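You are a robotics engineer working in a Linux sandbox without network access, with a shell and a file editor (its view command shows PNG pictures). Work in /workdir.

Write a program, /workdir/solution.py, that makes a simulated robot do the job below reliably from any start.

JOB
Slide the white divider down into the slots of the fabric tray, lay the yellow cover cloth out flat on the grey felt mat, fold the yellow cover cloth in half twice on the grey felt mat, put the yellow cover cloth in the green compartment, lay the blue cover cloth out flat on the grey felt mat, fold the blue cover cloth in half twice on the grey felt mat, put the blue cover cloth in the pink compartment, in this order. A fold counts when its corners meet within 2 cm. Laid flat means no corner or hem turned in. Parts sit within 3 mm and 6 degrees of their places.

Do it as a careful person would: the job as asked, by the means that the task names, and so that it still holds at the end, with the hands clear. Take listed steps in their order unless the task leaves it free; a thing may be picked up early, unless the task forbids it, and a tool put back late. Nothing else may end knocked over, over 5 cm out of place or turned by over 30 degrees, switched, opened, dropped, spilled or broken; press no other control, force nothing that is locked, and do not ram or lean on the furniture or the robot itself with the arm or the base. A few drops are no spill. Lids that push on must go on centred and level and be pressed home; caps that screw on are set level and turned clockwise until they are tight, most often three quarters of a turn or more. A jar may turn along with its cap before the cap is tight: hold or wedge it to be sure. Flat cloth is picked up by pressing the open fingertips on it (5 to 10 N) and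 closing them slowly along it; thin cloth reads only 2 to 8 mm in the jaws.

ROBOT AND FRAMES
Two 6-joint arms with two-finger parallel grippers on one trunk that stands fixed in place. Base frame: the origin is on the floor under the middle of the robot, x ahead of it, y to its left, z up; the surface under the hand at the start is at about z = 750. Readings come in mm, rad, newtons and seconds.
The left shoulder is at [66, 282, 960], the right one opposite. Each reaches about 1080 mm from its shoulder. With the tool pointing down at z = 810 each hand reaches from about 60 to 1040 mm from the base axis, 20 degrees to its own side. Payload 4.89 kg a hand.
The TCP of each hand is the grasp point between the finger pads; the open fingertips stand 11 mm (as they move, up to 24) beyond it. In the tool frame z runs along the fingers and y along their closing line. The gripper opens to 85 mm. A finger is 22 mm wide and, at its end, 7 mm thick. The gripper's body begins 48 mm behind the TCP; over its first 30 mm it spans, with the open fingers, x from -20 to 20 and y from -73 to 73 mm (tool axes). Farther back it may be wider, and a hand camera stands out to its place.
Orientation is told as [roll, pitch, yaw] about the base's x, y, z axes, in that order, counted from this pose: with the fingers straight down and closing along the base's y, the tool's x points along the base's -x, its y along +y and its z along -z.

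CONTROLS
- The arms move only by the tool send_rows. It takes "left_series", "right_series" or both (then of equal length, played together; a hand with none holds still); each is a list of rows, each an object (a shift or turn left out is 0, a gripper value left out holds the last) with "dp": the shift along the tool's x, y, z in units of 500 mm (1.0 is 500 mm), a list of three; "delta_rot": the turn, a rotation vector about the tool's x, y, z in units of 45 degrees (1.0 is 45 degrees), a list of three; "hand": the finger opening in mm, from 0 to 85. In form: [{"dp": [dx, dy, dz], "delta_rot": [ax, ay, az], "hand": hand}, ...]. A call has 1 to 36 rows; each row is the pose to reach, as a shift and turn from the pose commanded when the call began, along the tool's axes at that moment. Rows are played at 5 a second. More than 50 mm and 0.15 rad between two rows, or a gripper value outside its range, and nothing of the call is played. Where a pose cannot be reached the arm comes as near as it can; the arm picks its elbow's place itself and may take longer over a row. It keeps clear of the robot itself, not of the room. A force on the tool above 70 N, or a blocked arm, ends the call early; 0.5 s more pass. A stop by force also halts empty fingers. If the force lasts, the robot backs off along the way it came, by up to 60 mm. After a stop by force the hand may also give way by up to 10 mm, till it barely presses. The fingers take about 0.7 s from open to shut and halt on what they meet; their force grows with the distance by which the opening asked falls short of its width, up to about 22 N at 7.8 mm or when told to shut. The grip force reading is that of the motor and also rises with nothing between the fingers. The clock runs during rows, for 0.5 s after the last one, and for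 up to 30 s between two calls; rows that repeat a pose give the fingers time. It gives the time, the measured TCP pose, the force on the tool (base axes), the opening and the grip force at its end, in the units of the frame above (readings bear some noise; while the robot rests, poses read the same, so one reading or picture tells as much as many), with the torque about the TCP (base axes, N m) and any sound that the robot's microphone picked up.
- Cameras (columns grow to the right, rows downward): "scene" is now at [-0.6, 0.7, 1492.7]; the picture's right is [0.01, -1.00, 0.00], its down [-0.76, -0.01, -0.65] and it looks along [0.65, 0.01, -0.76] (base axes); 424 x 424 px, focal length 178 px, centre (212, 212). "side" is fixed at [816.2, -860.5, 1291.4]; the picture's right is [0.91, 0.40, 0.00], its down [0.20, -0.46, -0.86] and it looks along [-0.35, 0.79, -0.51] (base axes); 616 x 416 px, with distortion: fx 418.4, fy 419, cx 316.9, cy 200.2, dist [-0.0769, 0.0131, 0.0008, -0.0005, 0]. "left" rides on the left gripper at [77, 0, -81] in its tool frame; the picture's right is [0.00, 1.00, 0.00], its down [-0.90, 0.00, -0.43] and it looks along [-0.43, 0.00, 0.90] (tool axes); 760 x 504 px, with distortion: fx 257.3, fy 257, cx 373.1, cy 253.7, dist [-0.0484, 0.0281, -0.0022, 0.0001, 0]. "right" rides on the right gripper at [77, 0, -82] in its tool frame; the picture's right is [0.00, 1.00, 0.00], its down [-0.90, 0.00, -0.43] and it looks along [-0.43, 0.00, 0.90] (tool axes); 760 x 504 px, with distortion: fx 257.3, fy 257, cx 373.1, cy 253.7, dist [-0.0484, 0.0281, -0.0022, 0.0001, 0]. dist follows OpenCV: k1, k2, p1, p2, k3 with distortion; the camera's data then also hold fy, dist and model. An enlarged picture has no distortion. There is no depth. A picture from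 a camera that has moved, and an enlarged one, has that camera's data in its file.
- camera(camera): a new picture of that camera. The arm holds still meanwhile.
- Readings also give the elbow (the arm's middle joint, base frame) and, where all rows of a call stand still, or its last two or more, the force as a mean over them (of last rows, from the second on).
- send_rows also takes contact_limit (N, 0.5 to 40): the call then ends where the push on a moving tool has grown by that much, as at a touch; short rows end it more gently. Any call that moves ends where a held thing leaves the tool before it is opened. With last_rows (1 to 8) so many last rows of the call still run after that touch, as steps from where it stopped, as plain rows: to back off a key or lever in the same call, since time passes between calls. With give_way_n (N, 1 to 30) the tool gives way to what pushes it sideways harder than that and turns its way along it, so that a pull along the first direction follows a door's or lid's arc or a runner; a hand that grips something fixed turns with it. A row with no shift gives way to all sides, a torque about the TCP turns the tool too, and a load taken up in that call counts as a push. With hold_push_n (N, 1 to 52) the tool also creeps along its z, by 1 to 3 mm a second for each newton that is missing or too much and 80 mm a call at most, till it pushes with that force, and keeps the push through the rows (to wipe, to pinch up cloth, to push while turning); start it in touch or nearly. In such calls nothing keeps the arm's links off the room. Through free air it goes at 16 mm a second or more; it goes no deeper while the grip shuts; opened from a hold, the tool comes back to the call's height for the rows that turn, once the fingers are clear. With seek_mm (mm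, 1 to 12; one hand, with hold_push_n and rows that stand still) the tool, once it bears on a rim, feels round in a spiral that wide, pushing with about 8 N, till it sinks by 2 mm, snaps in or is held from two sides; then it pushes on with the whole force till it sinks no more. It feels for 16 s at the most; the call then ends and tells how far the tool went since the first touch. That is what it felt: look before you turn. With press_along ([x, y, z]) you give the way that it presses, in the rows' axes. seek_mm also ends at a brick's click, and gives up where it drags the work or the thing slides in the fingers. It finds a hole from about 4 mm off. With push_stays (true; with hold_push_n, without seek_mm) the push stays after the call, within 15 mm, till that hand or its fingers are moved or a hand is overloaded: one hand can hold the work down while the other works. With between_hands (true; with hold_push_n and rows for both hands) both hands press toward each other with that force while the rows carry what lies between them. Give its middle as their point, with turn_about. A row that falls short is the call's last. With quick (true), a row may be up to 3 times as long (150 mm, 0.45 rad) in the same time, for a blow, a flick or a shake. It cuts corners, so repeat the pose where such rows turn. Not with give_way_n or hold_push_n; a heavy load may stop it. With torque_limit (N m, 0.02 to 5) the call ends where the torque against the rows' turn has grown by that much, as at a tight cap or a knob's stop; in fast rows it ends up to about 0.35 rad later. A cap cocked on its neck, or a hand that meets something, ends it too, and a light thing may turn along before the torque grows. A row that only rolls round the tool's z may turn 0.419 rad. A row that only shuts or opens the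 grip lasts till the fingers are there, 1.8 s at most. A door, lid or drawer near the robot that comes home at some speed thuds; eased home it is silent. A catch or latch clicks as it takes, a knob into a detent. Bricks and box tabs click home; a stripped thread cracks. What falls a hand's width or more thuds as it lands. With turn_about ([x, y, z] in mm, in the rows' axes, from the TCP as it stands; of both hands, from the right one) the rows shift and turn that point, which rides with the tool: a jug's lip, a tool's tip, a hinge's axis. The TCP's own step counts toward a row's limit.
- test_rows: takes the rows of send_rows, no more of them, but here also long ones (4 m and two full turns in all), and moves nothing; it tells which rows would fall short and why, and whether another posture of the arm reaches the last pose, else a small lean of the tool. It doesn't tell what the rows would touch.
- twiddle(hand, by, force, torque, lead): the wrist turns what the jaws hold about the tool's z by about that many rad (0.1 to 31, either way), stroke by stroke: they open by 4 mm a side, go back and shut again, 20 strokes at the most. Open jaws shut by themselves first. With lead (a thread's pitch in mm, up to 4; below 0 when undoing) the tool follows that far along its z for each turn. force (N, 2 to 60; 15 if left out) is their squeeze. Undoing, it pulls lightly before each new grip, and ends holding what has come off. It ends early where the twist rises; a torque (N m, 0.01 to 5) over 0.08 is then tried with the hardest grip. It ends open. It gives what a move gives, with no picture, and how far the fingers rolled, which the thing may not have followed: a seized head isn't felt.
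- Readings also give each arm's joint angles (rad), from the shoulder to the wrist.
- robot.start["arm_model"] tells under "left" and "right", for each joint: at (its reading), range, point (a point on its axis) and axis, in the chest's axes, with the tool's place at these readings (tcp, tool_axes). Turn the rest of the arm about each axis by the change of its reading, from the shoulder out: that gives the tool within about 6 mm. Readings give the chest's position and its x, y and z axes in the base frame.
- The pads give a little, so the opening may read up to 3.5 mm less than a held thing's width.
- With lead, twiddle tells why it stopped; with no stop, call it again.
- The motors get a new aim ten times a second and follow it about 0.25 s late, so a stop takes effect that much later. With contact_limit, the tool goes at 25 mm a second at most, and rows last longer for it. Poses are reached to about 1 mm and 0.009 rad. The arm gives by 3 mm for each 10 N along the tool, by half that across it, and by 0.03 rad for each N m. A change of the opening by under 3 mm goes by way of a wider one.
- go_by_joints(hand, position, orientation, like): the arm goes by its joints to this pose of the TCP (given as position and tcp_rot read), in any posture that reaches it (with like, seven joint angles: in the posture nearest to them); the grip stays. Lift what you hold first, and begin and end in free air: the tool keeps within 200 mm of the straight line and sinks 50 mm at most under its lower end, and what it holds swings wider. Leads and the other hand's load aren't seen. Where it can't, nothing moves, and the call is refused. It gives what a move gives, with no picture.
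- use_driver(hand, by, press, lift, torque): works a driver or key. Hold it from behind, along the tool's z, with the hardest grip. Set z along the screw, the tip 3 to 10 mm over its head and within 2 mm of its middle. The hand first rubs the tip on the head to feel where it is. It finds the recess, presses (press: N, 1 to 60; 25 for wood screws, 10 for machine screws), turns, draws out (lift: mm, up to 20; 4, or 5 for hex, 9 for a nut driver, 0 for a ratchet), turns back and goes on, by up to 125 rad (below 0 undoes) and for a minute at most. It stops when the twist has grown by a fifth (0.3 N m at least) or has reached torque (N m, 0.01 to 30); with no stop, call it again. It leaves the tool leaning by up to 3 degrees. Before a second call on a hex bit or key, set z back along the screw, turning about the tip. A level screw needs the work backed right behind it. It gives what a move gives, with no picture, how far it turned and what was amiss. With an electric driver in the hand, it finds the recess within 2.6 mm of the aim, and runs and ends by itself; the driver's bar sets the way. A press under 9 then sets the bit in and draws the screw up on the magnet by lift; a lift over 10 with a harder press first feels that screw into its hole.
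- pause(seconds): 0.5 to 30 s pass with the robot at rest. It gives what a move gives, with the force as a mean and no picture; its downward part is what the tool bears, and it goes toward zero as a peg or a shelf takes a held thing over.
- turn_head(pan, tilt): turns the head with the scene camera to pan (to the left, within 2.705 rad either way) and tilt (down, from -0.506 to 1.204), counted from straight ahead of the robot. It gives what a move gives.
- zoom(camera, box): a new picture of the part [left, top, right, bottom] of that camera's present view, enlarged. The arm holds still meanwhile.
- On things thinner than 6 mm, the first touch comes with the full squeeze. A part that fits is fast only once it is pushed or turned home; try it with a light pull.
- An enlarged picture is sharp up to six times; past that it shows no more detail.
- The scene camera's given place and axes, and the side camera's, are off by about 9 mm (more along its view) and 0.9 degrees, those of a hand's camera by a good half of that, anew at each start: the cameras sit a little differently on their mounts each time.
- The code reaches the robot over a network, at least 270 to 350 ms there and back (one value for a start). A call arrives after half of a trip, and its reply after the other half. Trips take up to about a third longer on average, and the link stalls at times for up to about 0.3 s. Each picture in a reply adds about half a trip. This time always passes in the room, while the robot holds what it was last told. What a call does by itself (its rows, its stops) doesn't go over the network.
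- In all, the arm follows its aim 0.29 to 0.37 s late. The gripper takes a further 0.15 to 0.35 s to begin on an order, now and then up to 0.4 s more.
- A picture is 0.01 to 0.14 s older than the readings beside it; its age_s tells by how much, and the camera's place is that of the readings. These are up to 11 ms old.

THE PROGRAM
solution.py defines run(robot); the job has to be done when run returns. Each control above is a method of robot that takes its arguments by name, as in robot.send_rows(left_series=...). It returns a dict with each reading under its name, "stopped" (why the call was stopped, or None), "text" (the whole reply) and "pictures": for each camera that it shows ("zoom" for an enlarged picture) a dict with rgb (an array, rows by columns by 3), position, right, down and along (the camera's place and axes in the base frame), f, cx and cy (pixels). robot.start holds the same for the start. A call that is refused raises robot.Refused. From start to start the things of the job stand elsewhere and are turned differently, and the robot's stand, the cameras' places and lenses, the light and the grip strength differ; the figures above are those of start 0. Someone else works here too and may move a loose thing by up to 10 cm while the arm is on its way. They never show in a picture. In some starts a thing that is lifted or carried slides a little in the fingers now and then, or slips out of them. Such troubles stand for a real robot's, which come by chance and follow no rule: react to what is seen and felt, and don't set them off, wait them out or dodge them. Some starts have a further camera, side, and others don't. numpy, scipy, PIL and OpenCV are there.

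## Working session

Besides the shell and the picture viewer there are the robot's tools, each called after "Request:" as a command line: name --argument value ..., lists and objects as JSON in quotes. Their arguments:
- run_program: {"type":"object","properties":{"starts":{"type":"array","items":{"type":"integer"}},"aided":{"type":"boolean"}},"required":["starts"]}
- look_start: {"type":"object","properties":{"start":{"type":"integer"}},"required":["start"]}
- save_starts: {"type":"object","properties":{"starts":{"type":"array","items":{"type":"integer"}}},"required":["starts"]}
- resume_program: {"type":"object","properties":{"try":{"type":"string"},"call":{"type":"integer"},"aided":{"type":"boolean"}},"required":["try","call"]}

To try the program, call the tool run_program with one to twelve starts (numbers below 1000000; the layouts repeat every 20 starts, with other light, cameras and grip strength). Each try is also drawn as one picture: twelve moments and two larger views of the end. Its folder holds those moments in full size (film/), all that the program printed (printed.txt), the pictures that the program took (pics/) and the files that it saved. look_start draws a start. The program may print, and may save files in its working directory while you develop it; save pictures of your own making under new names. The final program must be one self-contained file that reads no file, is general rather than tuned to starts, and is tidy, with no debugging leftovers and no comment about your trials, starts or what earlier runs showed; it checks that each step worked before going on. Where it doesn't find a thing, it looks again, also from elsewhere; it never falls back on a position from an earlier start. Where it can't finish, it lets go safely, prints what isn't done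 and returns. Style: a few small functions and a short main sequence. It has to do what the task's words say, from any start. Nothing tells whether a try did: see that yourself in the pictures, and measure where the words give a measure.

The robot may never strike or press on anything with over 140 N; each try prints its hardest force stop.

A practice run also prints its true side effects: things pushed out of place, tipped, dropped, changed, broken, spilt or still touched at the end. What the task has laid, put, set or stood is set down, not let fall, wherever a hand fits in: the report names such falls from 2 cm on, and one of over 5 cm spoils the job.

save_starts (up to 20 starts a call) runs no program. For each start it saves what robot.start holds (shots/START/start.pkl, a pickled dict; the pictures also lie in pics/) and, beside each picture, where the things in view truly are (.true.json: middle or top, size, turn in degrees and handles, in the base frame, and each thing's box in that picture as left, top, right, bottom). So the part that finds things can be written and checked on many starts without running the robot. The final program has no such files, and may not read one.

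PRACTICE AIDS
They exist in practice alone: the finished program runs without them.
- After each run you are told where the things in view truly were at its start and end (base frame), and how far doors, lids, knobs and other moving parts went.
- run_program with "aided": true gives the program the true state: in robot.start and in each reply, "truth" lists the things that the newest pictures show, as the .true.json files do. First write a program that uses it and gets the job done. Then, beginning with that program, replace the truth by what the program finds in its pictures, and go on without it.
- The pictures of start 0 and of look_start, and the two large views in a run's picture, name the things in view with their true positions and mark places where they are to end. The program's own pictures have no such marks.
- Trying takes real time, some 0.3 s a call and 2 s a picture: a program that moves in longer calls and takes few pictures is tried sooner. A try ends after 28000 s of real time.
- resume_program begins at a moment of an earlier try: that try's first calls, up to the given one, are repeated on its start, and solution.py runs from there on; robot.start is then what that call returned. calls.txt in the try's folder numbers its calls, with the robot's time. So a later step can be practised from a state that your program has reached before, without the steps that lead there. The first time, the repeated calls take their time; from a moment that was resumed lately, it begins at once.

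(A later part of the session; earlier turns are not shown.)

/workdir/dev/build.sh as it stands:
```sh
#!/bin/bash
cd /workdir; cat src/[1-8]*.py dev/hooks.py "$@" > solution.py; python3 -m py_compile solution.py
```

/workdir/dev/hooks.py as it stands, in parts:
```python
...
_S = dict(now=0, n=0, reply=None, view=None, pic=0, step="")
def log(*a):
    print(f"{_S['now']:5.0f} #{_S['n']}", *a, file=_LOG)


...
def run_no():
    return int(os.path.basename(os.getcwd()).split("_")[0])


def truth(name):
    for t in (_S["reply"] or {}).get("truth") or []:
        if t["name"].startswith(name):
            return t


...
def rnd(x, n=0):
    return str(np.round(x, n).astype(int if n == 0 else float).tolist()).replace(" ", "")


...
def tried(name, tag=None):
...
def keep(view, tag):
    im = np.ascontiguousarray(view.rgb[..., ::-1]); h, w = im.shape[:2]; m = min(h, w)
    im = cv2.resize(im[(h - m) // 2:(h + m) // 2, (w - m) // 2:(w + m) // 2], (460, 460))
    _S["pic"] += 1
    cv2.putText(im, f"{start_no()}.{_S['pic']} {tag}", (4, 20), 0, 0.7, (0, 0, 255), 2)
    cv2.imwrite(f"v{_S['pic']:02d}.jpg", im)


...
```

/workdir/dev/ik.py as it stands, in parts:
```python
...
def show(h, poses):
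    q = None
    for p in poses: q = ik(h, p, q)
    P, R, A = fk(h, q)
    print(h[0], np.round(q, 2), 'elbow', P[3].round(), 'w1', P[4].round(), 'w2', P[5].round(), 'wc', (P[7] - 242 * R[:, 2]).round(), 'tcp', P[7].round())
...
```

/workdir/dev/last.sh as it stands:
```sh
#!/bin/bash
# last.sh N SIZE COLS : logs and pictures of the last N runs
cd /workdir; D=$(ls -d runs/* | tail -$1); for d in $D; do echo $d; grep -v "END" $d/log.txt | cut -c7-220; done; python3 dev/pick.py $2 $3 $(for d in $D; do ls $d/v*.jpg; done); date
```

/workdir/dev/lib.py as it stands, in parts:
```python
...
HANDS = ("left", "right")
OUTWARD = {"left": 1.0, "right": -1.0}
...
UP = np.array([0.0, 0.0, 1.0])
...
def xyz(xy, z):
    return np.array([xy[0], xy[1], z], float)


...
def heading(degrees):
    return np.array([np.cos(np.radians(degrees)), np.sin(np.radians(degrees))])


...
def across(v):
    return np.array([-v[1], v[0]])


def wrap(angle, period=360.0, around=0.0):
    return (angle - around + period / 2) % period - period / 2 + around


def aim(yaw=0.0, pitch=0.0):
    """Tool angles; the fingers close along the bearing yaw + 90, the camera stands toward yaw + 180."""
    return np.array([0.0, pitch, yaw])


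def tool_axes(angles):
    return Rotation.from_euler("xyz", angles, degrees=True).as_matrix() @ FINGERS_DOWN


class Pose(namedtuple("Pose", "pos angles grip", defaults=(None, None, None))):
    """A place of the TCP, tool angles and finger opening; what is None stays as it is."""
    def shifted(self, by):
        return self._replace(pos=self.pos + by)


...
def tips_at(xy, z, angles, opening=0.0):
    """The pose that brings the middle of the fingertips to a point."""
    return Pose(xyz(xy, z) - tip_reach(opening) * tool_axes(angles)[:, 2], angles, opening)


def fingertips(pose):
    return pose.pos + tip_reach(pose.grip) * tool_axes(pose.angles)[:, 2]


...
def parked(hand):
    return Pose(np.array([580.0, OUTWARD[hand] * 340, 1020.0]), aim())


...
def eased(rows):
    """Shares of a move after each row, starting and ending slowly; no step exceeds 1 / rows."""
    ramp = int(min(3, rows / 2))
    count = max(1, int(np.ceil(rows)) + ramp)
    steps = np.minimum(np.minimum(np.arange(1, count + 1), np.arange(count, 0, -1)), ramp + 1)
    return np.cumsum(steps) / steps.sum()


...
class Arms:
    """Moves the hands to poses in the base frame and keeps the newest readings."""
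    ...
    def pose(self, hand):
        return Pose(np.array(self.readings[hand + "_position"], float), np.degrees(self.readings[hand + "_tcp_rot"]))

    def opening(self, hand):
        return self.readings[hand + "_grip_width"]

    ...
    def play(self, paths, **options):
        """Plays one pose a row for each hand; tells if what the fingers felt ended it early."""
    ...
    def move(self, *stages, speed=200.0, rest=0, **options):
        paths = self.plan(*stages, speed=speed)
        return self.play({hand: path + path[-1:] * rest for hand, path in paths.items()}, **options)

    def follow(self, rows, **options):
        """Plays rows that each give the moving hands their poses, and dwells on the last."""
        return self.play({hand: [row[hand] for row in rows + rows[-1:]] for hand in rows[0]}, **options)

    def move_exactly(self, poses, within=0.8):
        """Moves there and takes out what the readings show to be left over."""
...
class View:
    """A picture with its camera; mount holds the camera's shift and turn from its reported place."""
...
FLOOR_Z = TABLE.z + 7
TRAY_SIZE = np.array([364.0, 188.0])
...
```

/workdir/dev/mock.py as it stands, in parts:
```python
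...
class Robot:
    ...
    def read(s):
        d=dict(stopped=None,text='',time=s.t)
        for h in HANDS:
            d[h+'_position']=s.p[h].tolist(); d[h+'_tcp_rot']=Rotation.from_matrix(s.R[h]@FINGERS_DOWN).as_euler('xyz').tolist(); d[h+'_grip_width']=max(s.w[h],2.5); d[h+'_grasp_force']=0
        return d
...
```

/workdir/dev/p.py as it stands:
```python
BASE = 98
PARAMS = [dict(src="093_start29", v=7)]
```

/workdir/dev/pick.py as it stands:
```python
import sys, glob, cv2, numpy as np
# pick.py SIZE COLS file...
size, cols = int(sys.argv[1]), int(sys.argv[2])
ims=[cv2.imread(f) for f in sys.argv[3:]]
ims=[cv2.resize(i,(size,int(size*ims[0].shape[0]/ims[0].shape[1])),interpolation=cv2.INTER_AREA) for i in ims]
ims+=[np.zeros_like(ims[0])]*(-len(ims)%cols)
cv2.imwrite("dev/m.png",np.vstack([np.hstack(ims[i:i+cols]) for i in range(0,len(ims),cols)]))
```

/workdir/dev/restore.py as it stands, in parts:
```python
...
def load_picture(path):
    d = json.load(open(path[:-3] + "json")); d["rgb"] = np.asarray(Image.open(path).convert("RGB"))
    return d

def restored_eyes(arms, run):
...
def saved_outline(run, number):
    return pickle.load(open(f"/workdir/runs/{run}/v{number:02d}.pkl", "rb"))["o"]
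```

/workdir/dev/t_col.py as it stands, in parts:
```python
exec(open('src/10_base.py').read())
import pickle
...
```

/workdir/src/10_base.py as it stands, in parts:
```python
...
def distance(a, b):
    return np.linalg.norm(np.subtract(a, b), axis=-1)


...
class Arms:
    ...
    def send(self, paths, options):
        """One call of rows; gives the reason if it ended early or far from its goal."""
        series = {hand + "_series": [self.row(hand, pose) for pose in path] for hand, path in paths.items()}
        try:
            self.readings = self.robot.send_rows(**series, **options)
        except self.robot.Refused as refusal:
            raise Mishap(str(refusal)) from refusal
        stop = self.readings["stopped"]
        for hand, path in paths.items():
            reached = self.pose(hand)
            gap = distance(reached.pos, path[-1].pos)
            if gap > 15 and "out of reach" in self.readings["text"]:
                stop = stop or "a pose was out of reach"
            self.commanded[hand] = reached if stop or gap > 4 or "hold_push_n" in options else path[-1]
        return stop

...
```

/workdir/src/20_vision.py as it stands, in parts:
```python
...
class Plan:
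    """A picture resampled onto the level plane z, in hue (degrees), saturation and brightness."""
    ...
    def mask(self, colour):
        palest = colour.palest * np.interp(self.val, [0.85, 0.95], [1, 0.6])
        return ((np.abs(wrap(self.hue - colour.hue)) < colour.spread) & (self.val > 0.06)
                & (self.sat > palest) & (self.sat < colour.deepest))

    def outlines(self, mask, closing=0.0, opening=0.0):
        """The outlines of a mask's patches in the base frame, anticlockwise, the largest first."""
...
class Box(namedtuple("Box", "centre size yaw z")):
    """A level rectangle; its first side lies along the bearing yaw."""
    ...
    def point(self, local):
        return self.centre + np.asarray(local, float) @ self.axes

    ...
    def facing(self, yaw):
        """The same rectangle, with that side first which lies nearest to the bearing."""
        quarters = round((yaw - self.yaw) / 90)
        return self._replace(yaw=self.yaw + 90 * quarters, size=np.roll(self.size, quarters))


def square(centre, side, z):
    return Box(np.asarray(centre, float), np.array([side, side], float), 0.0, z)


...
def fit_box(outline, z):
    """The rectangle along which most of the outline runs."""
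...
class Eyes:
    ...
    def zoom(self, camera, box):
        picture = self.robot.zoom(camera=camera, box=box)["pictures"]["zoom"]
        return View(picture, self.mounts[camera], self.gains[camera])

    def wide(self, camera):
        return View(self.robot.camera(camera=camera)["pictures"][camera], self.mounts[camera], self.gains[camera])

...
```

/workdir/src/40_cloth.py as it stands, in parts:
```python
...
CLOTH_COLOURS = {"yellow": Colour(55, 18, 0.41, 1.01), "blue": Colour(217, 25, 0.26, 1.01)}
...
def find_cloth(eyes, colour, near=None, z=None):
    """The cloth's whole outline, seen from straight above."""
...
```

```bash
cd /workdir; cat > dev/c0.py <<'E'

TILT_IN, TILT_OUT, DEPTH, SIDE, RAISE, SLACK, ENTER = 50.0, 45.0, 18.0, 13.0, 75.0, 30.0, 55.0
SPINE_LEAN, OUT_LEAN = 25.0, 20.0
LAY_Z, OVER = 12.0, 0.0


def tilted(angles, toward, degrees):
    """Tool angles with the hand's body tipped that far in a direction."""
    tilt = Rotation.from_rotvec(np.radians(degrees) * xyz(across(toward), 0))
    return wrap((tilt * Rotation.from_euler("xyz", angles, degrees=True)).as_euler("xyz", degrees=True), 360, angles)


def jaw_at(xy, z, angles, opening):
    """The pose that brings the tip of the lower finger's pad to a point."""
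    closing = tool_axes(angles)[:, 1]
    return tips_at(xy, z, angles, opening).shifted(closing * np.sign(closing[2]) * opening / 2)


def corner_toward(outline, way):
    return outline[np.argmax(outline @ way)]


def pinch_against(arms, hand, pose, toward):
    """Shuts the fingers on the mat so that the one on that side stays where it is."""
    arms.move({hand: pose.shifted(80 * UP)})
    arms.move_exactly({hand: pose.shifted(25 * UP)}, 1.5)
    arms.move({hand: pose}, speed=100)
    now = arms.commanded[hand]
    widths = [pose.grip] * 3 + list(np.arange(pose.grip - 8, 7, -8)) + [0, 0, 0]
    arms.play({hand: [now.shifted(xyz(toward * (pose.grip - max(w, 6)) / 2, 0))._replace(grip=w) for w in widths]},
              hold_push_n=7.5, press_along=(-tool_axes(pose.angles)[2]).tolist())


def fold_again(arms, eyes, colour, outline):
    mat = eyes.mat
    box = fit_box(outline, mat.z).facing(0); u, v = box.axes
    K, E, K1, E1 = (corner_toward(outline, a * u + b * v) for a, b in ((1, 1), (1, -1), (-1, 1), (-1, -1)))
    E = box.point(box.size / 2 * [1, -1])
    log("CORNERS", rnd([K, E, K1, E1]), round(box.yaw, 1))
    ra = aim(box.yaw + 180, -SPINE_LEAN)
    la = np.array([-TILT_IN, 0, box.yaw - 90])
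    low = mat.z + 2 + 7 * np.sin(np.radians(TILT_IN))
    arms.move({"left": parked("left")})
    pinch_against(arms, "right", tips_at(E - 14 * u + 0 * v, mat.z + 9, ra, 40), v)
    spine = fingertips(arms.commanded["right"]._replace(grip=0))[:2]
    log("SPINE", rnd(spine), arms.opening("right"))
    ra = tilted(ra, -v, OUT_LEAN)
    arms.move({"right": tips_at(spine + SLACK * v - 12 * u, mat.z + RAISE, ra), "left": jaw_at(K + 45 * u + 30 * v, low + 60, la, 70)}, speed=120)
    arms.move_exactly({"left": jaw_at(K + 30 * u - ENTER * v, low, la, 70)})
    probe(arms, eyes, "before")
    arms.move({"left": jaw_at(K - (DEPTH + 6) * u - ENTER * v, low, la, 70)}, speed=60, rest=1)
    probe(arms, eyes, "under")
    at = K - DEPTH * u - SIDE * v
    arms.move({"left": jaw_at(at, low, la, 70), "right": tips_at(spine + 12 * v - 6 * u, mat.z + 30, ra)}, speed=50, rest=1)
    probe(arms, eyes, "swept")
    widths = [70, 70, 56, 42, 28, 14, 0, 0, 0]
    arms.play({"left": [jaw_at(at, low + 1, la, w)._replace(grip=g) for w, g in zip(widths, widths[1:] + [0])]})
    probe(arms, eyes, "shut")
    run = (K - K1) @ u - 2 * DEPTH
    start = {"left": at, "right": spine + 6 * v}

    def stage(t, short, z, shift=np.zeros(2)):
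        turn = t * (TILT_IN + TILT_OUT)
        return {"left": tips_at(at - (run - short) * t * u + shift, mat.z + z, la + [turn, 0, 0]),
                "right": tips_at(start["right"] - (run - short) * t * u + shift, mat.z + z + 6, tilted(ra, -u, 0.75 * turn))}

    arms.follow([stage(t, 35, np.interp(t, [0, 0.4, 0.65, 1], [14, 80, 80, 40])) for t in eased(16)] )
    arms.move(arms.commanded, rest=2)
    probe(arms, eyes, "over")
    plan = Plan(eyes.wide("left"), square(K1, 160, mat.z + 3))
    seen = corner_toward(plan.outlines(plan.mask(CLOTH_COLOURS[colour]), closing=5, opening=3)[0], v - u)
    log("BELOW", rnd(seen), "was", rnd(K1))
    goal = seen + (DEPTH - OVER) * u - SIDE * v
    arms.move(stage(1, 0, LAY_Z, goal - (at - run * u)), speed=50, rest=2)
    probe(arms, eyes, "laid")
    arms.move({"left": arms.commanded["left"].shifted(5 * UP)._replace(grip=14), "right": Pose(grip=24)}, rest=3)
    probe(arms, eyes, "open")
    arms.move({h: arms.commanded[h].shifted(-35 * tool_axes(arms.commanded[h].angles)[:, 2])._replace(grip=None) for h in HANDS}, speed=60)
    arms.move({h: Pose(arms.commanded[h].pos + [40, 60 * OUTWARD[h], 110], aim(arms.commanded[h].angles[2])) for h in HANDS})
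    return find_cloth(eyes, colour, mat.centre)


def probe(arms, eyes, tag):
    keep(eyes.zoom("left", [173, 110, 573, 470]), tag)
    t = truth(_S["colour"]); tip = fingertips(arms.pose("left")._replace(grip=arms.opening("left")))
    log("PROBE", tag, "tip", rnd(tip - [0, 0, 754]), t and rnd(np.array(t["own_corners"]) - [0, 0, 754]), "w", arms.opening("left"), arms.opening("right"), "F", arms.readings["left_contact_force"])


tried("fold_again", "fold2")
E
cat > dev/c1.py <<'E'

@guarded
def run(robot):
    P = PARAMS[run_no() - BASE]; log("PARAMS", P); globals().update(P.get("g", {}))
    src = P["src"]
    arms = Arms(robot); eyes = restored_eyes(arms, src); mat = eyes.mat; colour = _S["colour"] = P.get("colour", "yellow")
    tray = Box(np.array([633.4, -314.8]), TRAY_SIZE, 0.2, FLOOR_Z)
    outline = saved_outline(src, P["v"])
    outline = fold_again(arms, eyes, colour, outline)
E
cat > dev/t.sh <<'E'
#!/bin/bash
# t.sh 'FILES' 'dict(...), dict(...)' : one parameter set for each of the next runs
cd /workdir; N=$(ls runs | tail -1 | cut -c1-3); echo "BASE = $((10#$N + 1))
PARAMS = [$2]" > dev/p.py; dev/build.sh dev/restore.py $(for f in $1; do echo dev/$f.py; done) dev/p.py
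E
dev/t.sh "c0 c1" 'dict(src="093_start29", v=7)'
```

```text
(no output)
```

Request:
resume_program --try "093_start29" --call 127 --aided true

```text
start 29: the program ran to its end; ended at 338 s after 8 calls; force stops 0; side effects: none; picture: runs/099_start29/film.png
truly, at the start (base frame, mm): white divider middle [547.0, -490.0, 779.0], turned 24.0 degrees; yellow cover cloth middle [556.0, 307.0, 767.0], its own corners [[517.0, 301.0, 752.0], [540.0, 397.0, 751.0], [505.0, 247.0, 774.0], [600.0, 181.0, 751.0]], 27% lying open; grey felt mat top [625.0, -15.0, 754.0], turned -90.0 degrees; green compartment top [723.0, -315.0, 757.0], turned -90.0 degrees; blue cover cloth middle [750.0, 308.0, 766.0], its own corners [[645.0, 335.0, 751.0], [712.0, 268.0, 751.0], [785.0, 182.0, 751.0], [804.0, 389.0, 751.0]], 35% lying open; pink compartment top [544.0, -315.0, 757.0], turned -90.0 degrees; fabric tray middle [633.0, -315.0, 770.0], turned -90.0 degrees; light switch rocker middle [1036.0, 200.0, 1143.0], turned to 7.0 degrees (shut -7.0, open 7.0); slotted stand middle [547.0, -490.0, 760.0], turned -66.0 degrees
truly, at the end (base frame, mm): white divider middle [633.0, -314.0, 780.0], turned -90.0 degrees; yellow cover cloth middle [625.0, -52.0, 757.0], its own corners [[765.0, 10.0, 755.0], [762.0, 13.0, 756.0], [486.0, 15.0, 759.0], [487.0, 8.0, 758.0]], 53% lying open; grey felt mat top [625.0, -15.0, 754.0], turned -90.0 degrees; green compartment top [723.0, -315.0, 757.0], turned -90.0 degrees; blue cover cloth middle [750.0, 308.0, 766.0], its own corners [[645.0, 335.0, 751.0], [712.0, 268.0, 751.0], [785.0, 182.0, 751.0], [804.0, 389.0, 751.0]], 35% lying open; pink compartment top [544.0, -315.0, 757.0], turned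 -90.0 degrees; fabric tray middle [633.0, -315.0, 770.0], turned -90.0 degrees; slotted stand middle [546.0, -489.0, 760.0], turned -66.0 degrees
truly, parts that move: light switch rocker turns from -7 (shut) to 7 (open) degrees: 7 at the start, 7 to 7 on the way, 7 at the end
```

```bash
cd /workdir; dev/last.sh 1 380 4
```

```text
runs/099_start29
#0 PARAMS {'src': '093_start29', 'v': 7}
#0 CORNERS [[760,15],[764,-121],[485,13],[488,-124]] 0.4
#5 !! right hand out of reach, approached as far as the arm can: row 3 (row 3: joint 6 at its end (1 is at the shoulder); shor w=22.1,40.6
#6 !! right hand out of reach, approached as far as the arm can: row 1 (row 1: joint 6 at its end (1 is at the shoulder); shor w=22.1,40.6
#7 !! right hand out of reach, approached as far as the arm can: row 2 (row 2: joint 6 at its end (1 is at the shoulder); shor w=22.1,40.6
#8 MISHAP fold_again row 1 steps farther than a row can; nothing moved w 22.1 40.6
#8 RESULT fold2 False
#8 EXC Traceback (most recent call last):
 "solution.py", line 144, in send
lf.readings = self.robot.send_rows(**series, **options)
              ~~~~~~~~~~~~~~~~~~~~^^^^^^^^^^^^^^^^^^^^^
 "solution.py", line 1259, in call
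= f(**kw)
turn self._answer()
     ~~~~~~~~~~~~^^
ise Refused(got["refused"])
d: row 1 steps farther than a row can; nothing moved

ove exception was the direct cause of the following exception:

ack (most recent call last):
 "solution.py", line 1277, in run
(Logged(robot))
^^^^^^^^^^^^^^^
 "solution.py", line 1545, in run
tline = fold_again(arms, eyes, colour, outline)
 "solution.py", line 1350, in w
= fn(*a, **k)
 "solution.py", line 1491, in fold_again
nch_against(arms, "right", tips_at(E - 14 * u + 0 * v, mat.z + 9, ra, 40), v)
~~~~~~~~~~~^^^^^^^^^^^^^^^^^^^^^^^^^^^^^^^^^^^^^^^^^^^^^^^^^^^^^^^^^^^^^^^^^^
 "solution.py", line 1473, in pinch_against
ms.move_exactly({hand: pose.shifted(25 * UP)}, 1.5)
~~~~~~~~~~~~~~~^^^^^^^^^^^^^^^^^^^^^^^^^^^^^^^^^^^^
 "solution.py", line 210, in move_exactly
lf.move(poses, speed=150)
~~~~~~~^^^^^^^^^^^^^^^^^^
 "solution.py", line 201, in move
turn self.play({hand: path + path[-1:] * rest for hand, path in paths.items()}, **options)
     ~~~~~~~~~^^^^^^^^^^^^^^^^^^^^^^^^^^^^^^^^^^^^^^^^^^^^^^^^^^^^^^^^^^^^^^^^^^^^^^^^^^^^
 "solution.py", line 162, in play
op = self.send({hand: path[first:first + 36] for hand, path in paths.items()}, options)
 "solution.py", line 146, in send
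ise Mishap(str(refusal)) from refusal
ath>.Mishap: row 1 steps farther than a row can; nothing moved

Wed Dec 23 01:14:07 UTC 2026ls: cannot access 'runs/099_start29/v*.jpg': No such file or directory
Traceback (most recent call last):
  File "/workdir/dev/pick.py", line 6, in <module>
    ims+=[np.zeros_like(ims[0])]*(-len(ims)%cols)
                        ~~~^^^
IndexError: list index out of range
```

View /workdir/dev/m.png

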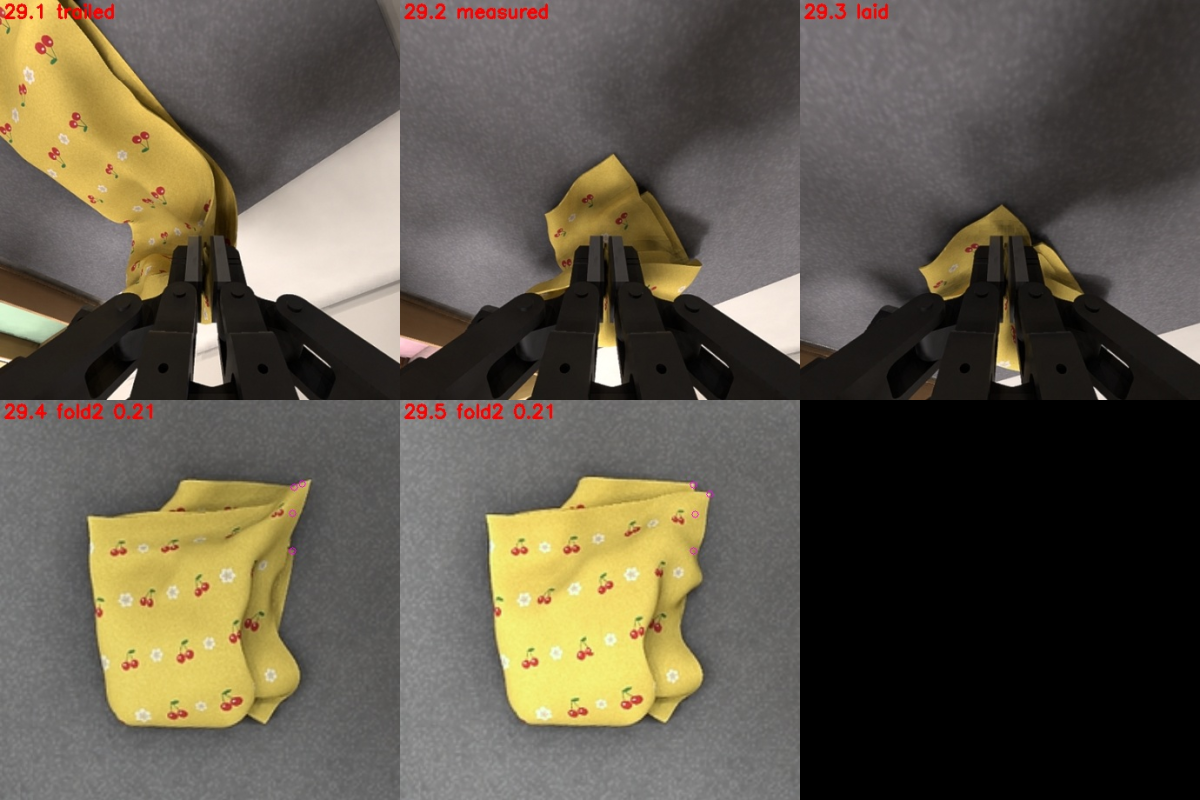

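```bash
cd /workdir; (cat src/[1-5]*.py; sed -n '/^def tilted/,/^def pinch_against/p' dev/c0.py | head -n -1) > dev/lib.py; cat > dev/ik3.py <<'E'
from ik import *
for yaw in (135,150,-150,-180):
    print(yaw); show('right',[tips_at((750,-121),763,aim(yaw*t,-25*t)) for t in np.linspace(0,1,6)])
    a=tilted(aim(yaw,-25),heading(-90),20)
    pre=[tips_at((750,-121),763,aim(yaw*t,-25*t)) for t in np.linspace(0,1,6)]
    show('right',pre+[tips_at((750,-100),830,a)])
    show('right',pre+[tips_at((750-240*t,-110),775,tilted(a,heading(180),70*t)) for t in np.linspace(0,1,6)])
print('left')
pre=[jaw_at((740,0),762,np.array([-50*t,0,-90*t]),70) for t in np.linspace(0,1,6)]
show('left',pre)
show('left',pre+[tips_at((740-240*t,0),766,np.array([-50+95*t,0,-90])) for t in np.linspace(0,1,6)])
show('left',pre+[tips_at((740-280*t,0),766,np.array([-50+95*t,0,-90])) for t in np.linspace(0,1,6)])
E
cd dev; python3 ik3.py
```

```text
135
r [ 0.11  0.94 -0.    1.1   1.76  1.23 -2.29] elbow [ 401. -375. 1210.] w1 [ 748. -337. 1032.] w2 [ 734. -211. 1032.] wc [ 830. -201. 1004.] tcp [ 757. -128.  785.]
r [ 0.04  0.88 -0.    1.14  1.66  0.93 -2.5 ] elbow [ 386. -401. 1232.] w1 [ 741. -388. 1064.] w2 [ 736. -261. 1064.] wc [ 830. -257. 1030.] tcp [ 757. -114.  848.]
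r [ 0.06  0.91  0.    2.49  4.28  0.99 -2.49] elbow [ 395. -392. 1220.] w1 [ 294. -398.  841.] w2 [ 285. -271.  841.] wc [ 350. -267.  918.] tcp [ 495. -124.  788.]
150
r [ 0.14  1.   -0.    0.97  1.61  1.31 -2.53] elbow [ 413. -365. 1190.] w1 [ 772. -316. 1039.] w2 [ 754. -190. 1039.] wc [ 847. -177. 1004.] tcp [ 759. -126.  785.]
r [ 0.06  0.92 -0.    1.01  1.53  1.01 -2.74] elbow [ 398. -391. 1216.] w1 [ 764. -368. 1077.] w2 [ 756. -241. 1077.] wc [ 847. -235. 1037.] tcp [ 759. -112.  849.]
r [ 0.14  0.82  0.    2.5   4.15  1.14 -2.7 ] elbow [ 367. -371. 1249.] w1 [ 299. -380.  864.] w2 [ 282. -254.  864.] wc [ 348. -245.  938.] tcp [ 495. -122.  790.]
-150
r [ 0.27  1.12 -0.    0.7   1.4   1.68  2.91] elbow [ 427. -312. 1144.] w1 [ 793. -211. 1045.] w2 [ 759.  -89. 1045.] wc [ 847.  -65. 1004.] tcp [ 759. -116.  785.]
r [ 0.19  0.98 -0.    0.82  1.44  1.39  2.71] elbow [ 405. -346. 1198.] w1 [ 780. -272. 1110.] w2 [ 755. -148. 1110.] wc [ 847. -130. 1076.] tcp [ 759. -103.  852.]
r [ 0.48  0.76 -0.    2.4   3.98  1.81  2.85] elbow [ 316. -280. 1269.] w1 [ 310. -284.  877.] w2 [ 252. -171.  877.] wc [ 312. -140.  951.] tcp [ 492. -113.  791.]
-180
r [0.2  1.1  0.   0.75 1.42 1.49 3.32] elbow [ 429. -338. 1154.] w1 [ 799. -263. 1046.] w2 [ 773. -139. 1046.] wc [ 863. -121. 1004.] tcp [ 760. -121.  785.]
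r [0.13 0.99 0.   0.83 1.4  1.2  3.11] elbow [ 411. -368. 1194.] w1 [ 788. -320. 1097.] w2 [ 772. -194. 1097.] wc [ 863. -183. 1057.] tcp [ 760. -108.  851.]
r [0.31 0.73 0.   2.47 4.   1.47 3.21] elbow [ 327. -328. 1278.] w1 [ 308. -334.  886.] w2 [ 269. -213.  886.] wc [ 335. -193.  958.] tcp [ 494. -118.  792.]
left
l [ 0.3   1.47  0.   -0.    0.77  1.29 -1.34] elbow [ 462.  288. 1001.] w1 [ 835.  173. 1039.] w2 [ 797.   52. 1039.] wc [870.  29. 974.] tcp [708.  10. 796.]
l [ 0.75  0.74  0.    2.13  3.51  2.08 -0.98] elbow [ 264.  218. 1274.] w1 [340. 148. 895.] w2 [253.  55. 895.] wc [312.  -0. 954.] tcp [483.  -0. 783.]
l [ 0.82  0.72  0.    2.19  3.52  2.11 -0.93] elbow [ 247.  211. 1280.] w1 [308. 147. 898.] w2 [215.  60. 898.] wc [272.  -0. 954.] tcp [443.  -0. 783.]
```

```bash
cd /workdir; python3 - <<'E'
s=open('src/10_base.py').read()
s=s.replace('''            gap = distance(reached.pos, path[-1].pos)
            if gap > 15 and "out of reach" in self.readings["text"]:
                stop = stop or "a pose was out of reach"
            self.commanded[hand] = reached if stop or gap > 4 or "hold_push_n" in options else path[-1]
''','''            gap = max(distance(reached.pos, path[-1].pos), 2 * distance(reached.angles, path[-1].angles))
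            if gap > 15 and "out of reach" in self.readings["text"]:
                stop = stop or "a pose was out of reach"
            self.commanded[hand] = reached if stop or gap > 4 or "hold_push_n" in options else path[-1]
''')
open('src/10_base.py','w').write(s)
s=open('dev/c0.py').read()
a=s.index('def fold_again'); b=s.index('def probe')
s=s[:a]+'''def clamping(hand, yaw, tilt):
    """Tool angles for holding an edge flat: pointing along the bearing yaw, tilted that far from upright."""
    turn = Rotation.from_euler("ZXY", [yaw - 90 * OUTWARD[hand], OUTWARD[hand] * tilt, -SPLAY], degrees=True)
    return turn.as_euler("xyz", degrees=True)


def fold_again(arms, eyes, colour, outline):
    mat = eyes.mat
    box = fit_box(outline, mat.z).facing(0); u, v = box.axes
    K, K1 = (corner_toward(outline, a * u + b * v) for a, b in ((-1, 1), (1, 1)))
    E = box.point(box.size / 2 * [-1, -1])
    log("CORNERS", rnd([K, E, K1]), round(box.yaw, 1))
    la = clamping("left", box.yaw, TILT_IN)
    low = mat.z + 3 + 7 * np.sin(np.radians(TILT_IN))
    arms.move({"left": parked("left")})
    pinch_against(arms, "right", tips_at(E + (SCOOP - 22) * u + 13 * v, mat.z + 7, aim(box.yaw + 90), 44), u)
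    spine = fingertips(arms.commanded["right"]._replace(grip=0))[:2]
    log("SPINE", rnd(spine), arms.opening("right"))
    ra = clamping("right", box.yaw, 0)
    arms.move({"right": tips_at(spine + SLACK * v - 4 * u, mat.z + RAISE, ra), "left": jaw_at(K - 45 * u + 30 * v, low + 60, la, 70)}, speed=120)
    arms.move_exactly({"left": jaw_at(K - 30 * u - ENTER * v, low, la, 70)})
    probe(arms, eyes, "before")
    arms.move({"left": jaw_at(K + (DEPTH + 6) * u - ENTER * v, low, la, 70)}, speed=60, rest=1)
    probe(arms, eyes, "under")
    at = K + DEPTH * u - SIDE * v
    arms.move({"left": jaw_at(at, low, la, 70), "right": tips_at(spine + 12 * v, mat.z + 30, ra)}, speed=50, rest=1)
    probe(arms, eyes, "swept")
    widths = [70, 70, 56, 42, 28, 14, 0, 0, 0]
    arms.play({"left": [jaw_at(at, low + 1, la, w)._replace(grip=g) for w, g in zip(widths, widths[1:] + [0])]})
    probe(arms, eyes, "shut")
    run = (K1 - K) @ u - 2 * DEPTH - 6
    start = {"left": at, "right": E + (SCOOP - 8) * u + 15 * v}

    def stage(t, short, z, shift=np.zeros(2)):
        return {h: tips_at(start[h] + (run - short) * t * u + shift, mat.z + z + 4 * (h == "right"),
                           clamping(h, box.yaw, min(TILT_IN - t * (TILT_IN + TILT_OUT), 90 if h == "left" else 60 * t))) for h in HANDS}

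    arms.follow([stage(t, 35, np.interp(t, [0, 0.4, 0.65, 1], [22, 80, 80, 40])) for t in eased(16)] )
    arms.move(arms.commanded, rest=2)
    probe(arms, eyes, "over")
    plan = Plan(eyes.wide("left"), square(K1, 160, mat.z + 3))
    seen = corner_toward(plan.outlines(plan.mask(CLOTH_COLOURS[colour]), closing=5, opening=3)[0], v + u)
    log("BELOW", rnd(seen), "was", rnd(K1))
    goal = seen - (DEPTH + 6 - OVER) * u - SIDE * v
    arms.move(stage(1, 0, LAY_Z, goal - (at + run * u)), speed=50, rest=2)
    probe(arms, eyes, "laid")
    arms.move({"left": arms.commanded["left"].shifted(5 * UP)._replace(grip=20), "right": arms.commanded["right"].shifted(5 * UP)._replace(grip=20)}, rest=3)
    probe(arms, eyes, "open")
    arms.move({h: arms.commanded[h].shifted(xyz(28 * u, 14))._replace(grip=None, angles=clamping(h, box.yaw, -15)) for h in HANDS}, speed=50)
    arms.move({h: Pose(arms.commanded[h].pos + [0, 40 * OUTWARD[h], 110], aim(arms.commanded[h].angles[2])) for h in HANDS})
    return find_cloth(eyes, colour, mat.centre)


'''+s[b:]
s=s.replace("TILT_OUT, DEPTH","TILT_OUT, DEPTH").replace("50.0, 45.0, 18.0","52.0, 25.0, 17.0").replace("SPINE_LEAN, OUT_LEAN = 25.0, 20.0","SPLAY, SCOOP = 11.0, 27.0")
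open('dev/c0.py','w').write(s)
E
dev/t.sh "c0 c1" 'dict(src="093_start29", v=7)'
```

```text
(no output)
```

Request:
resume_program --try "093_start29" --call 127 --aided true

```text
start 29: the program ran to its end; ended at 379 s after 29 calls; force stops 0; side effects: none; picture: runs/100_start29/film.png
truly, at the start (base frame, mm): white divider middle [547.0, -490.0, 779.0], turned 24.0 degrees; yellow cover cloth middle [556.0, 307.0, 767.0], its own corners [[517.0, 301.0, 752.0], [540.0, 397.0, 751.0], [505.0, 247.0, 774.0], [600.0, 181.0, 751.0]], 27% lying open; grey felt mat top [625.0, -15.0, 754.0], turned -90.0 degrees; green compartment top [723.0, -315.0, 757.0], turned -90.0 degrees; blue cover cloth middle [750.0, 308.0, 766.0], its own corners [[645.0, 335.0, 751.0], [712.0, 268.0, 751.0], [785.0, 182.0, 751.0], [804.0, 389.0, 751.0]], 35% lying open; pink compartment top [544.0, -315.0, 757.0], turned -90.0 degrees; fabric tray middle [633.0, -315.0, 770.0], turned -90.0 degrees; light switch rocker middle [1036.0, 200.0, 1143.0], turned to 7.0 degrees (shut -7.0, open 7.0); slotted stand middle [547.0, -490.0, 760.0], turned -66.0 degrees
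truly, at the end (base frame, mm): white divider middle [633.0, -314.0, 780.0], turned -90.0 degrees; yellow cover cloth middle [687.0, -64.0, 763.0], its own corners [[756.0, -1.0, 755.0], [746.0, 2.0, 756.0], [721.0, -42.0, 780.0], [741.0, -29.0, 763.0]], 24% lying open; grey felt mat top [625.0, -15.0, 754.0], turned -90.0 degrees; green compartment top [723.0, -315.0, 757.0], turned -90.0 degrees; blue cover cloth middle [750.0, 308.0, 766.0], its own corners [[645.0, 335.0, 751.0], [712.0, 268.0, 751.0], [785.0, 182.0, 751.0], [804.0, 389.0, 751.0]], 35% lying open; pink compartment top [544.0, -315.0, 757.0], turned -90.0 degrees; fabric tray middle [633.0, -315.0, 770.0], turned -90.0 degrees
truly, parts that move: light switch rocker turns from -7 (shut) to 7 (open) degrees: 7 at the start, 7 to 7 on the way, 7 at the end
```

```bash
cd /workdir; dev/last.sh 1 380 4
```

```text
runs/100_start29
#0 PARAMS {'src': '093_start29', 'v': 7}
#0 CORNERS [[485,13],[486,-123],[760,15]] 0.4
#5 SPINE [509,-110] 4.1
#11 PROBE before tip [477,-42,34] [[756,0,1],[750,3,2],[478,-18,7],[484,2,5]] w 70.2 2.0 F [0.3, 0.1, 0.9]
#13 PROBE under tip [529,-41,36] [[756,-1,1],[746,2,2],[510,-34,6],[511,-14,29]] w 70.2 2.0 F [0.5, 0.2, 0.1]
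#15 PROBE swept tip [523,1,37] [[756,-1,1],[746,2,2],[506,-20,3],[498,7,19]] w 70.2 2.0 F [-0.4, 0.2, 0.5]
#17 PROBE shut tip [502,0,10] [[756,-1,1],[746,2,2],[507,-20,2],[497,-5,13]] w 1.4 2.0 F [0.7, 0.4, -0.7]
#20 PROBE over tip [702,2,41] [[756,-1,1],[746,2,2],[691,-20,35],[705,-4,47]] w 1.4 2.0 F [0.1, 0.8, -0.1]
#21 BELOW [754,0] was [760,15]
#23 PROBE laid tip [731,-13,13] [[756,-1,1],[746,2,2],[721,-39,18],[733,-19,19]] w 1.4 2.0 F [0.2, 1.0, -0.1]
#25 PROBE open tip [731,-13,18] [[756,-1,1],[746,2,2],[720,-43,27],[740,-30,11]] w 20.4 20.2 F [0.1, -0.1, 0.7]
#29 SEEN v8 yellow after fold2 A=0.23 box[141,124] around[145,139] short[5,2,1,4] dent-3 | open 0.24 top 788 SPREAD 59 flat54 [[15,16,5],[5,20,6],[-20,-24,30],[0,-12,13]]
#29 RESULT fold2 True
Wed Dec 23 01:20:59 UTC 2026
```

View /workdir/dev/m.png

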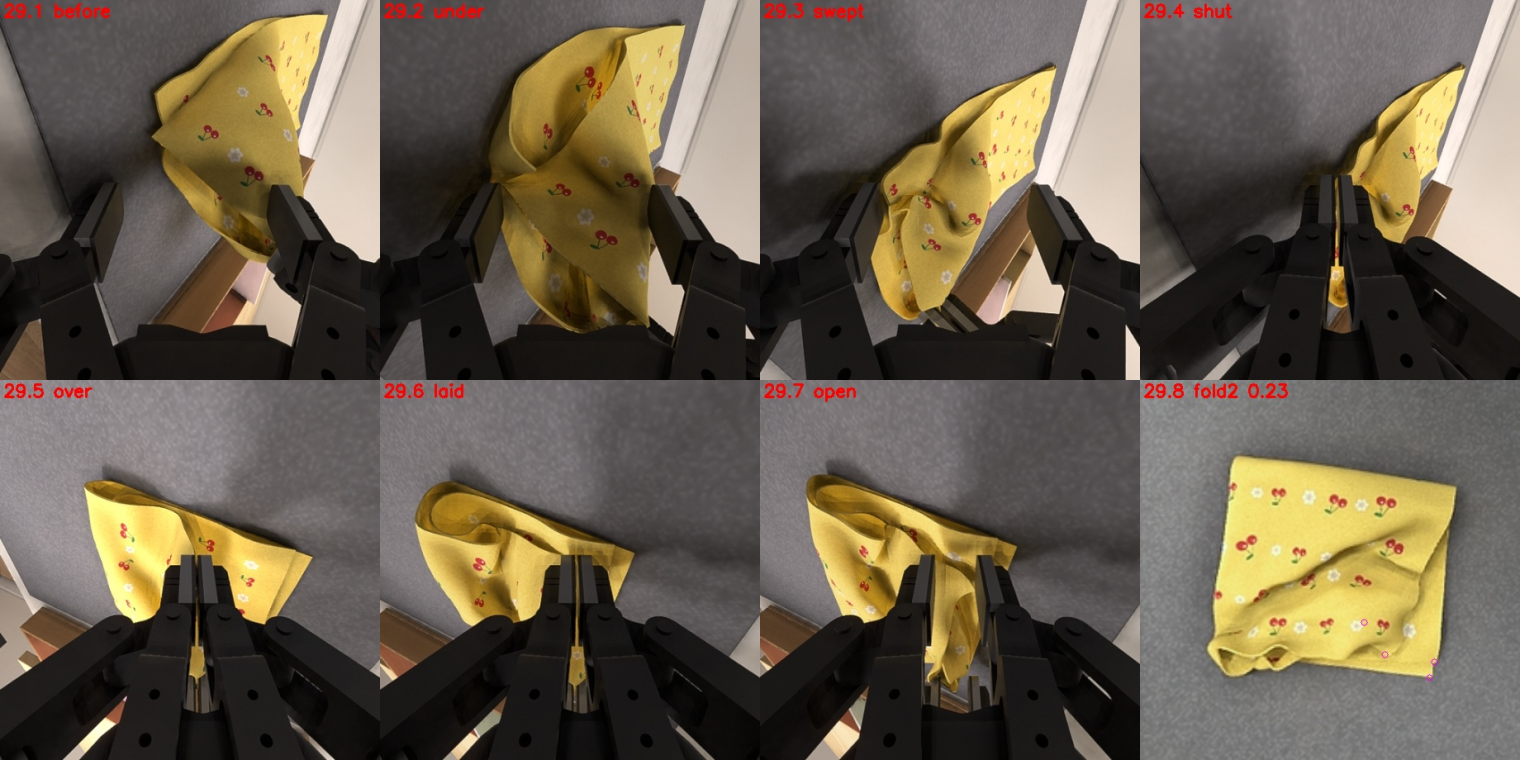

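```bash
cd /workdir; cat > dev/te.py <<'E'
import sys; sys.path.insert(0,'/workdir/dev')
from lib import *
import os,pickle,json
_S={}
exec(open('/workdir/dev/restore.py').read())
ims=[]
for run in ('093_start29','093_start25','093_start31','093_start24'):
    eyes=restored_eyes(None,run)
    fs=sorted(glob.glob(f'/workdir/runs/{run}/pics/*_left.png'))[1:6]
    for f in fs[1:5:3]:
        v=View(load_picture(f),eyes.mounts['left'],eyes.gains['left'])
        p=Plan(v,Box(np.array([430.,-15]),np.array([160.,440]),0,750),0.6)
        prof=np.median(p.val[:,200:530],1); x=p.grid[:,0,0]; g=np.gradient(gaussian_filter1d(prof,1.5))
        print(run,f[-12:],v.pos.round(),'rise',x[g.argmax()].round(1),'fall',x[g.argmin()].round(1))
        ims.append(np.clip(p.rgb,0,255).astype(np.uint8)[...,::-1])
cv2.imwrite('/workdir/dev/m.png',np.vstack([np.hstack(ims[i:i+2]) for i in range(0,8,2)]))
E
python3 dev/te.py
```

```text
093_start29 005_left.png [ 530.  -23. 1027.] rise 428.6 fall 434.0
093_start29 012_left.png [ 628. -104. 1166.] rise 405.8 fall 434.0
093_start25 005_left.png [ 511.  -13. 1009.] rise 414.2 fall 434.0
093_start25 012_left.png [ 597.  -96. 1147.] rise 404.0 fall 433.4
093_start31 005_left.png [ 529.  -21. 1021.] rise 431.6 fall 434.0
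093_start31 012_left.png [ 621. -106. 1160.] rise 405.2 fall 433.4
093_start24 005_left.png [ 516.  -26. 1008.] rise 421.4 fall 434.6
093_start24 012_left.png [ 616. -111. 1149.] rise 405.2 fall 434.6
```

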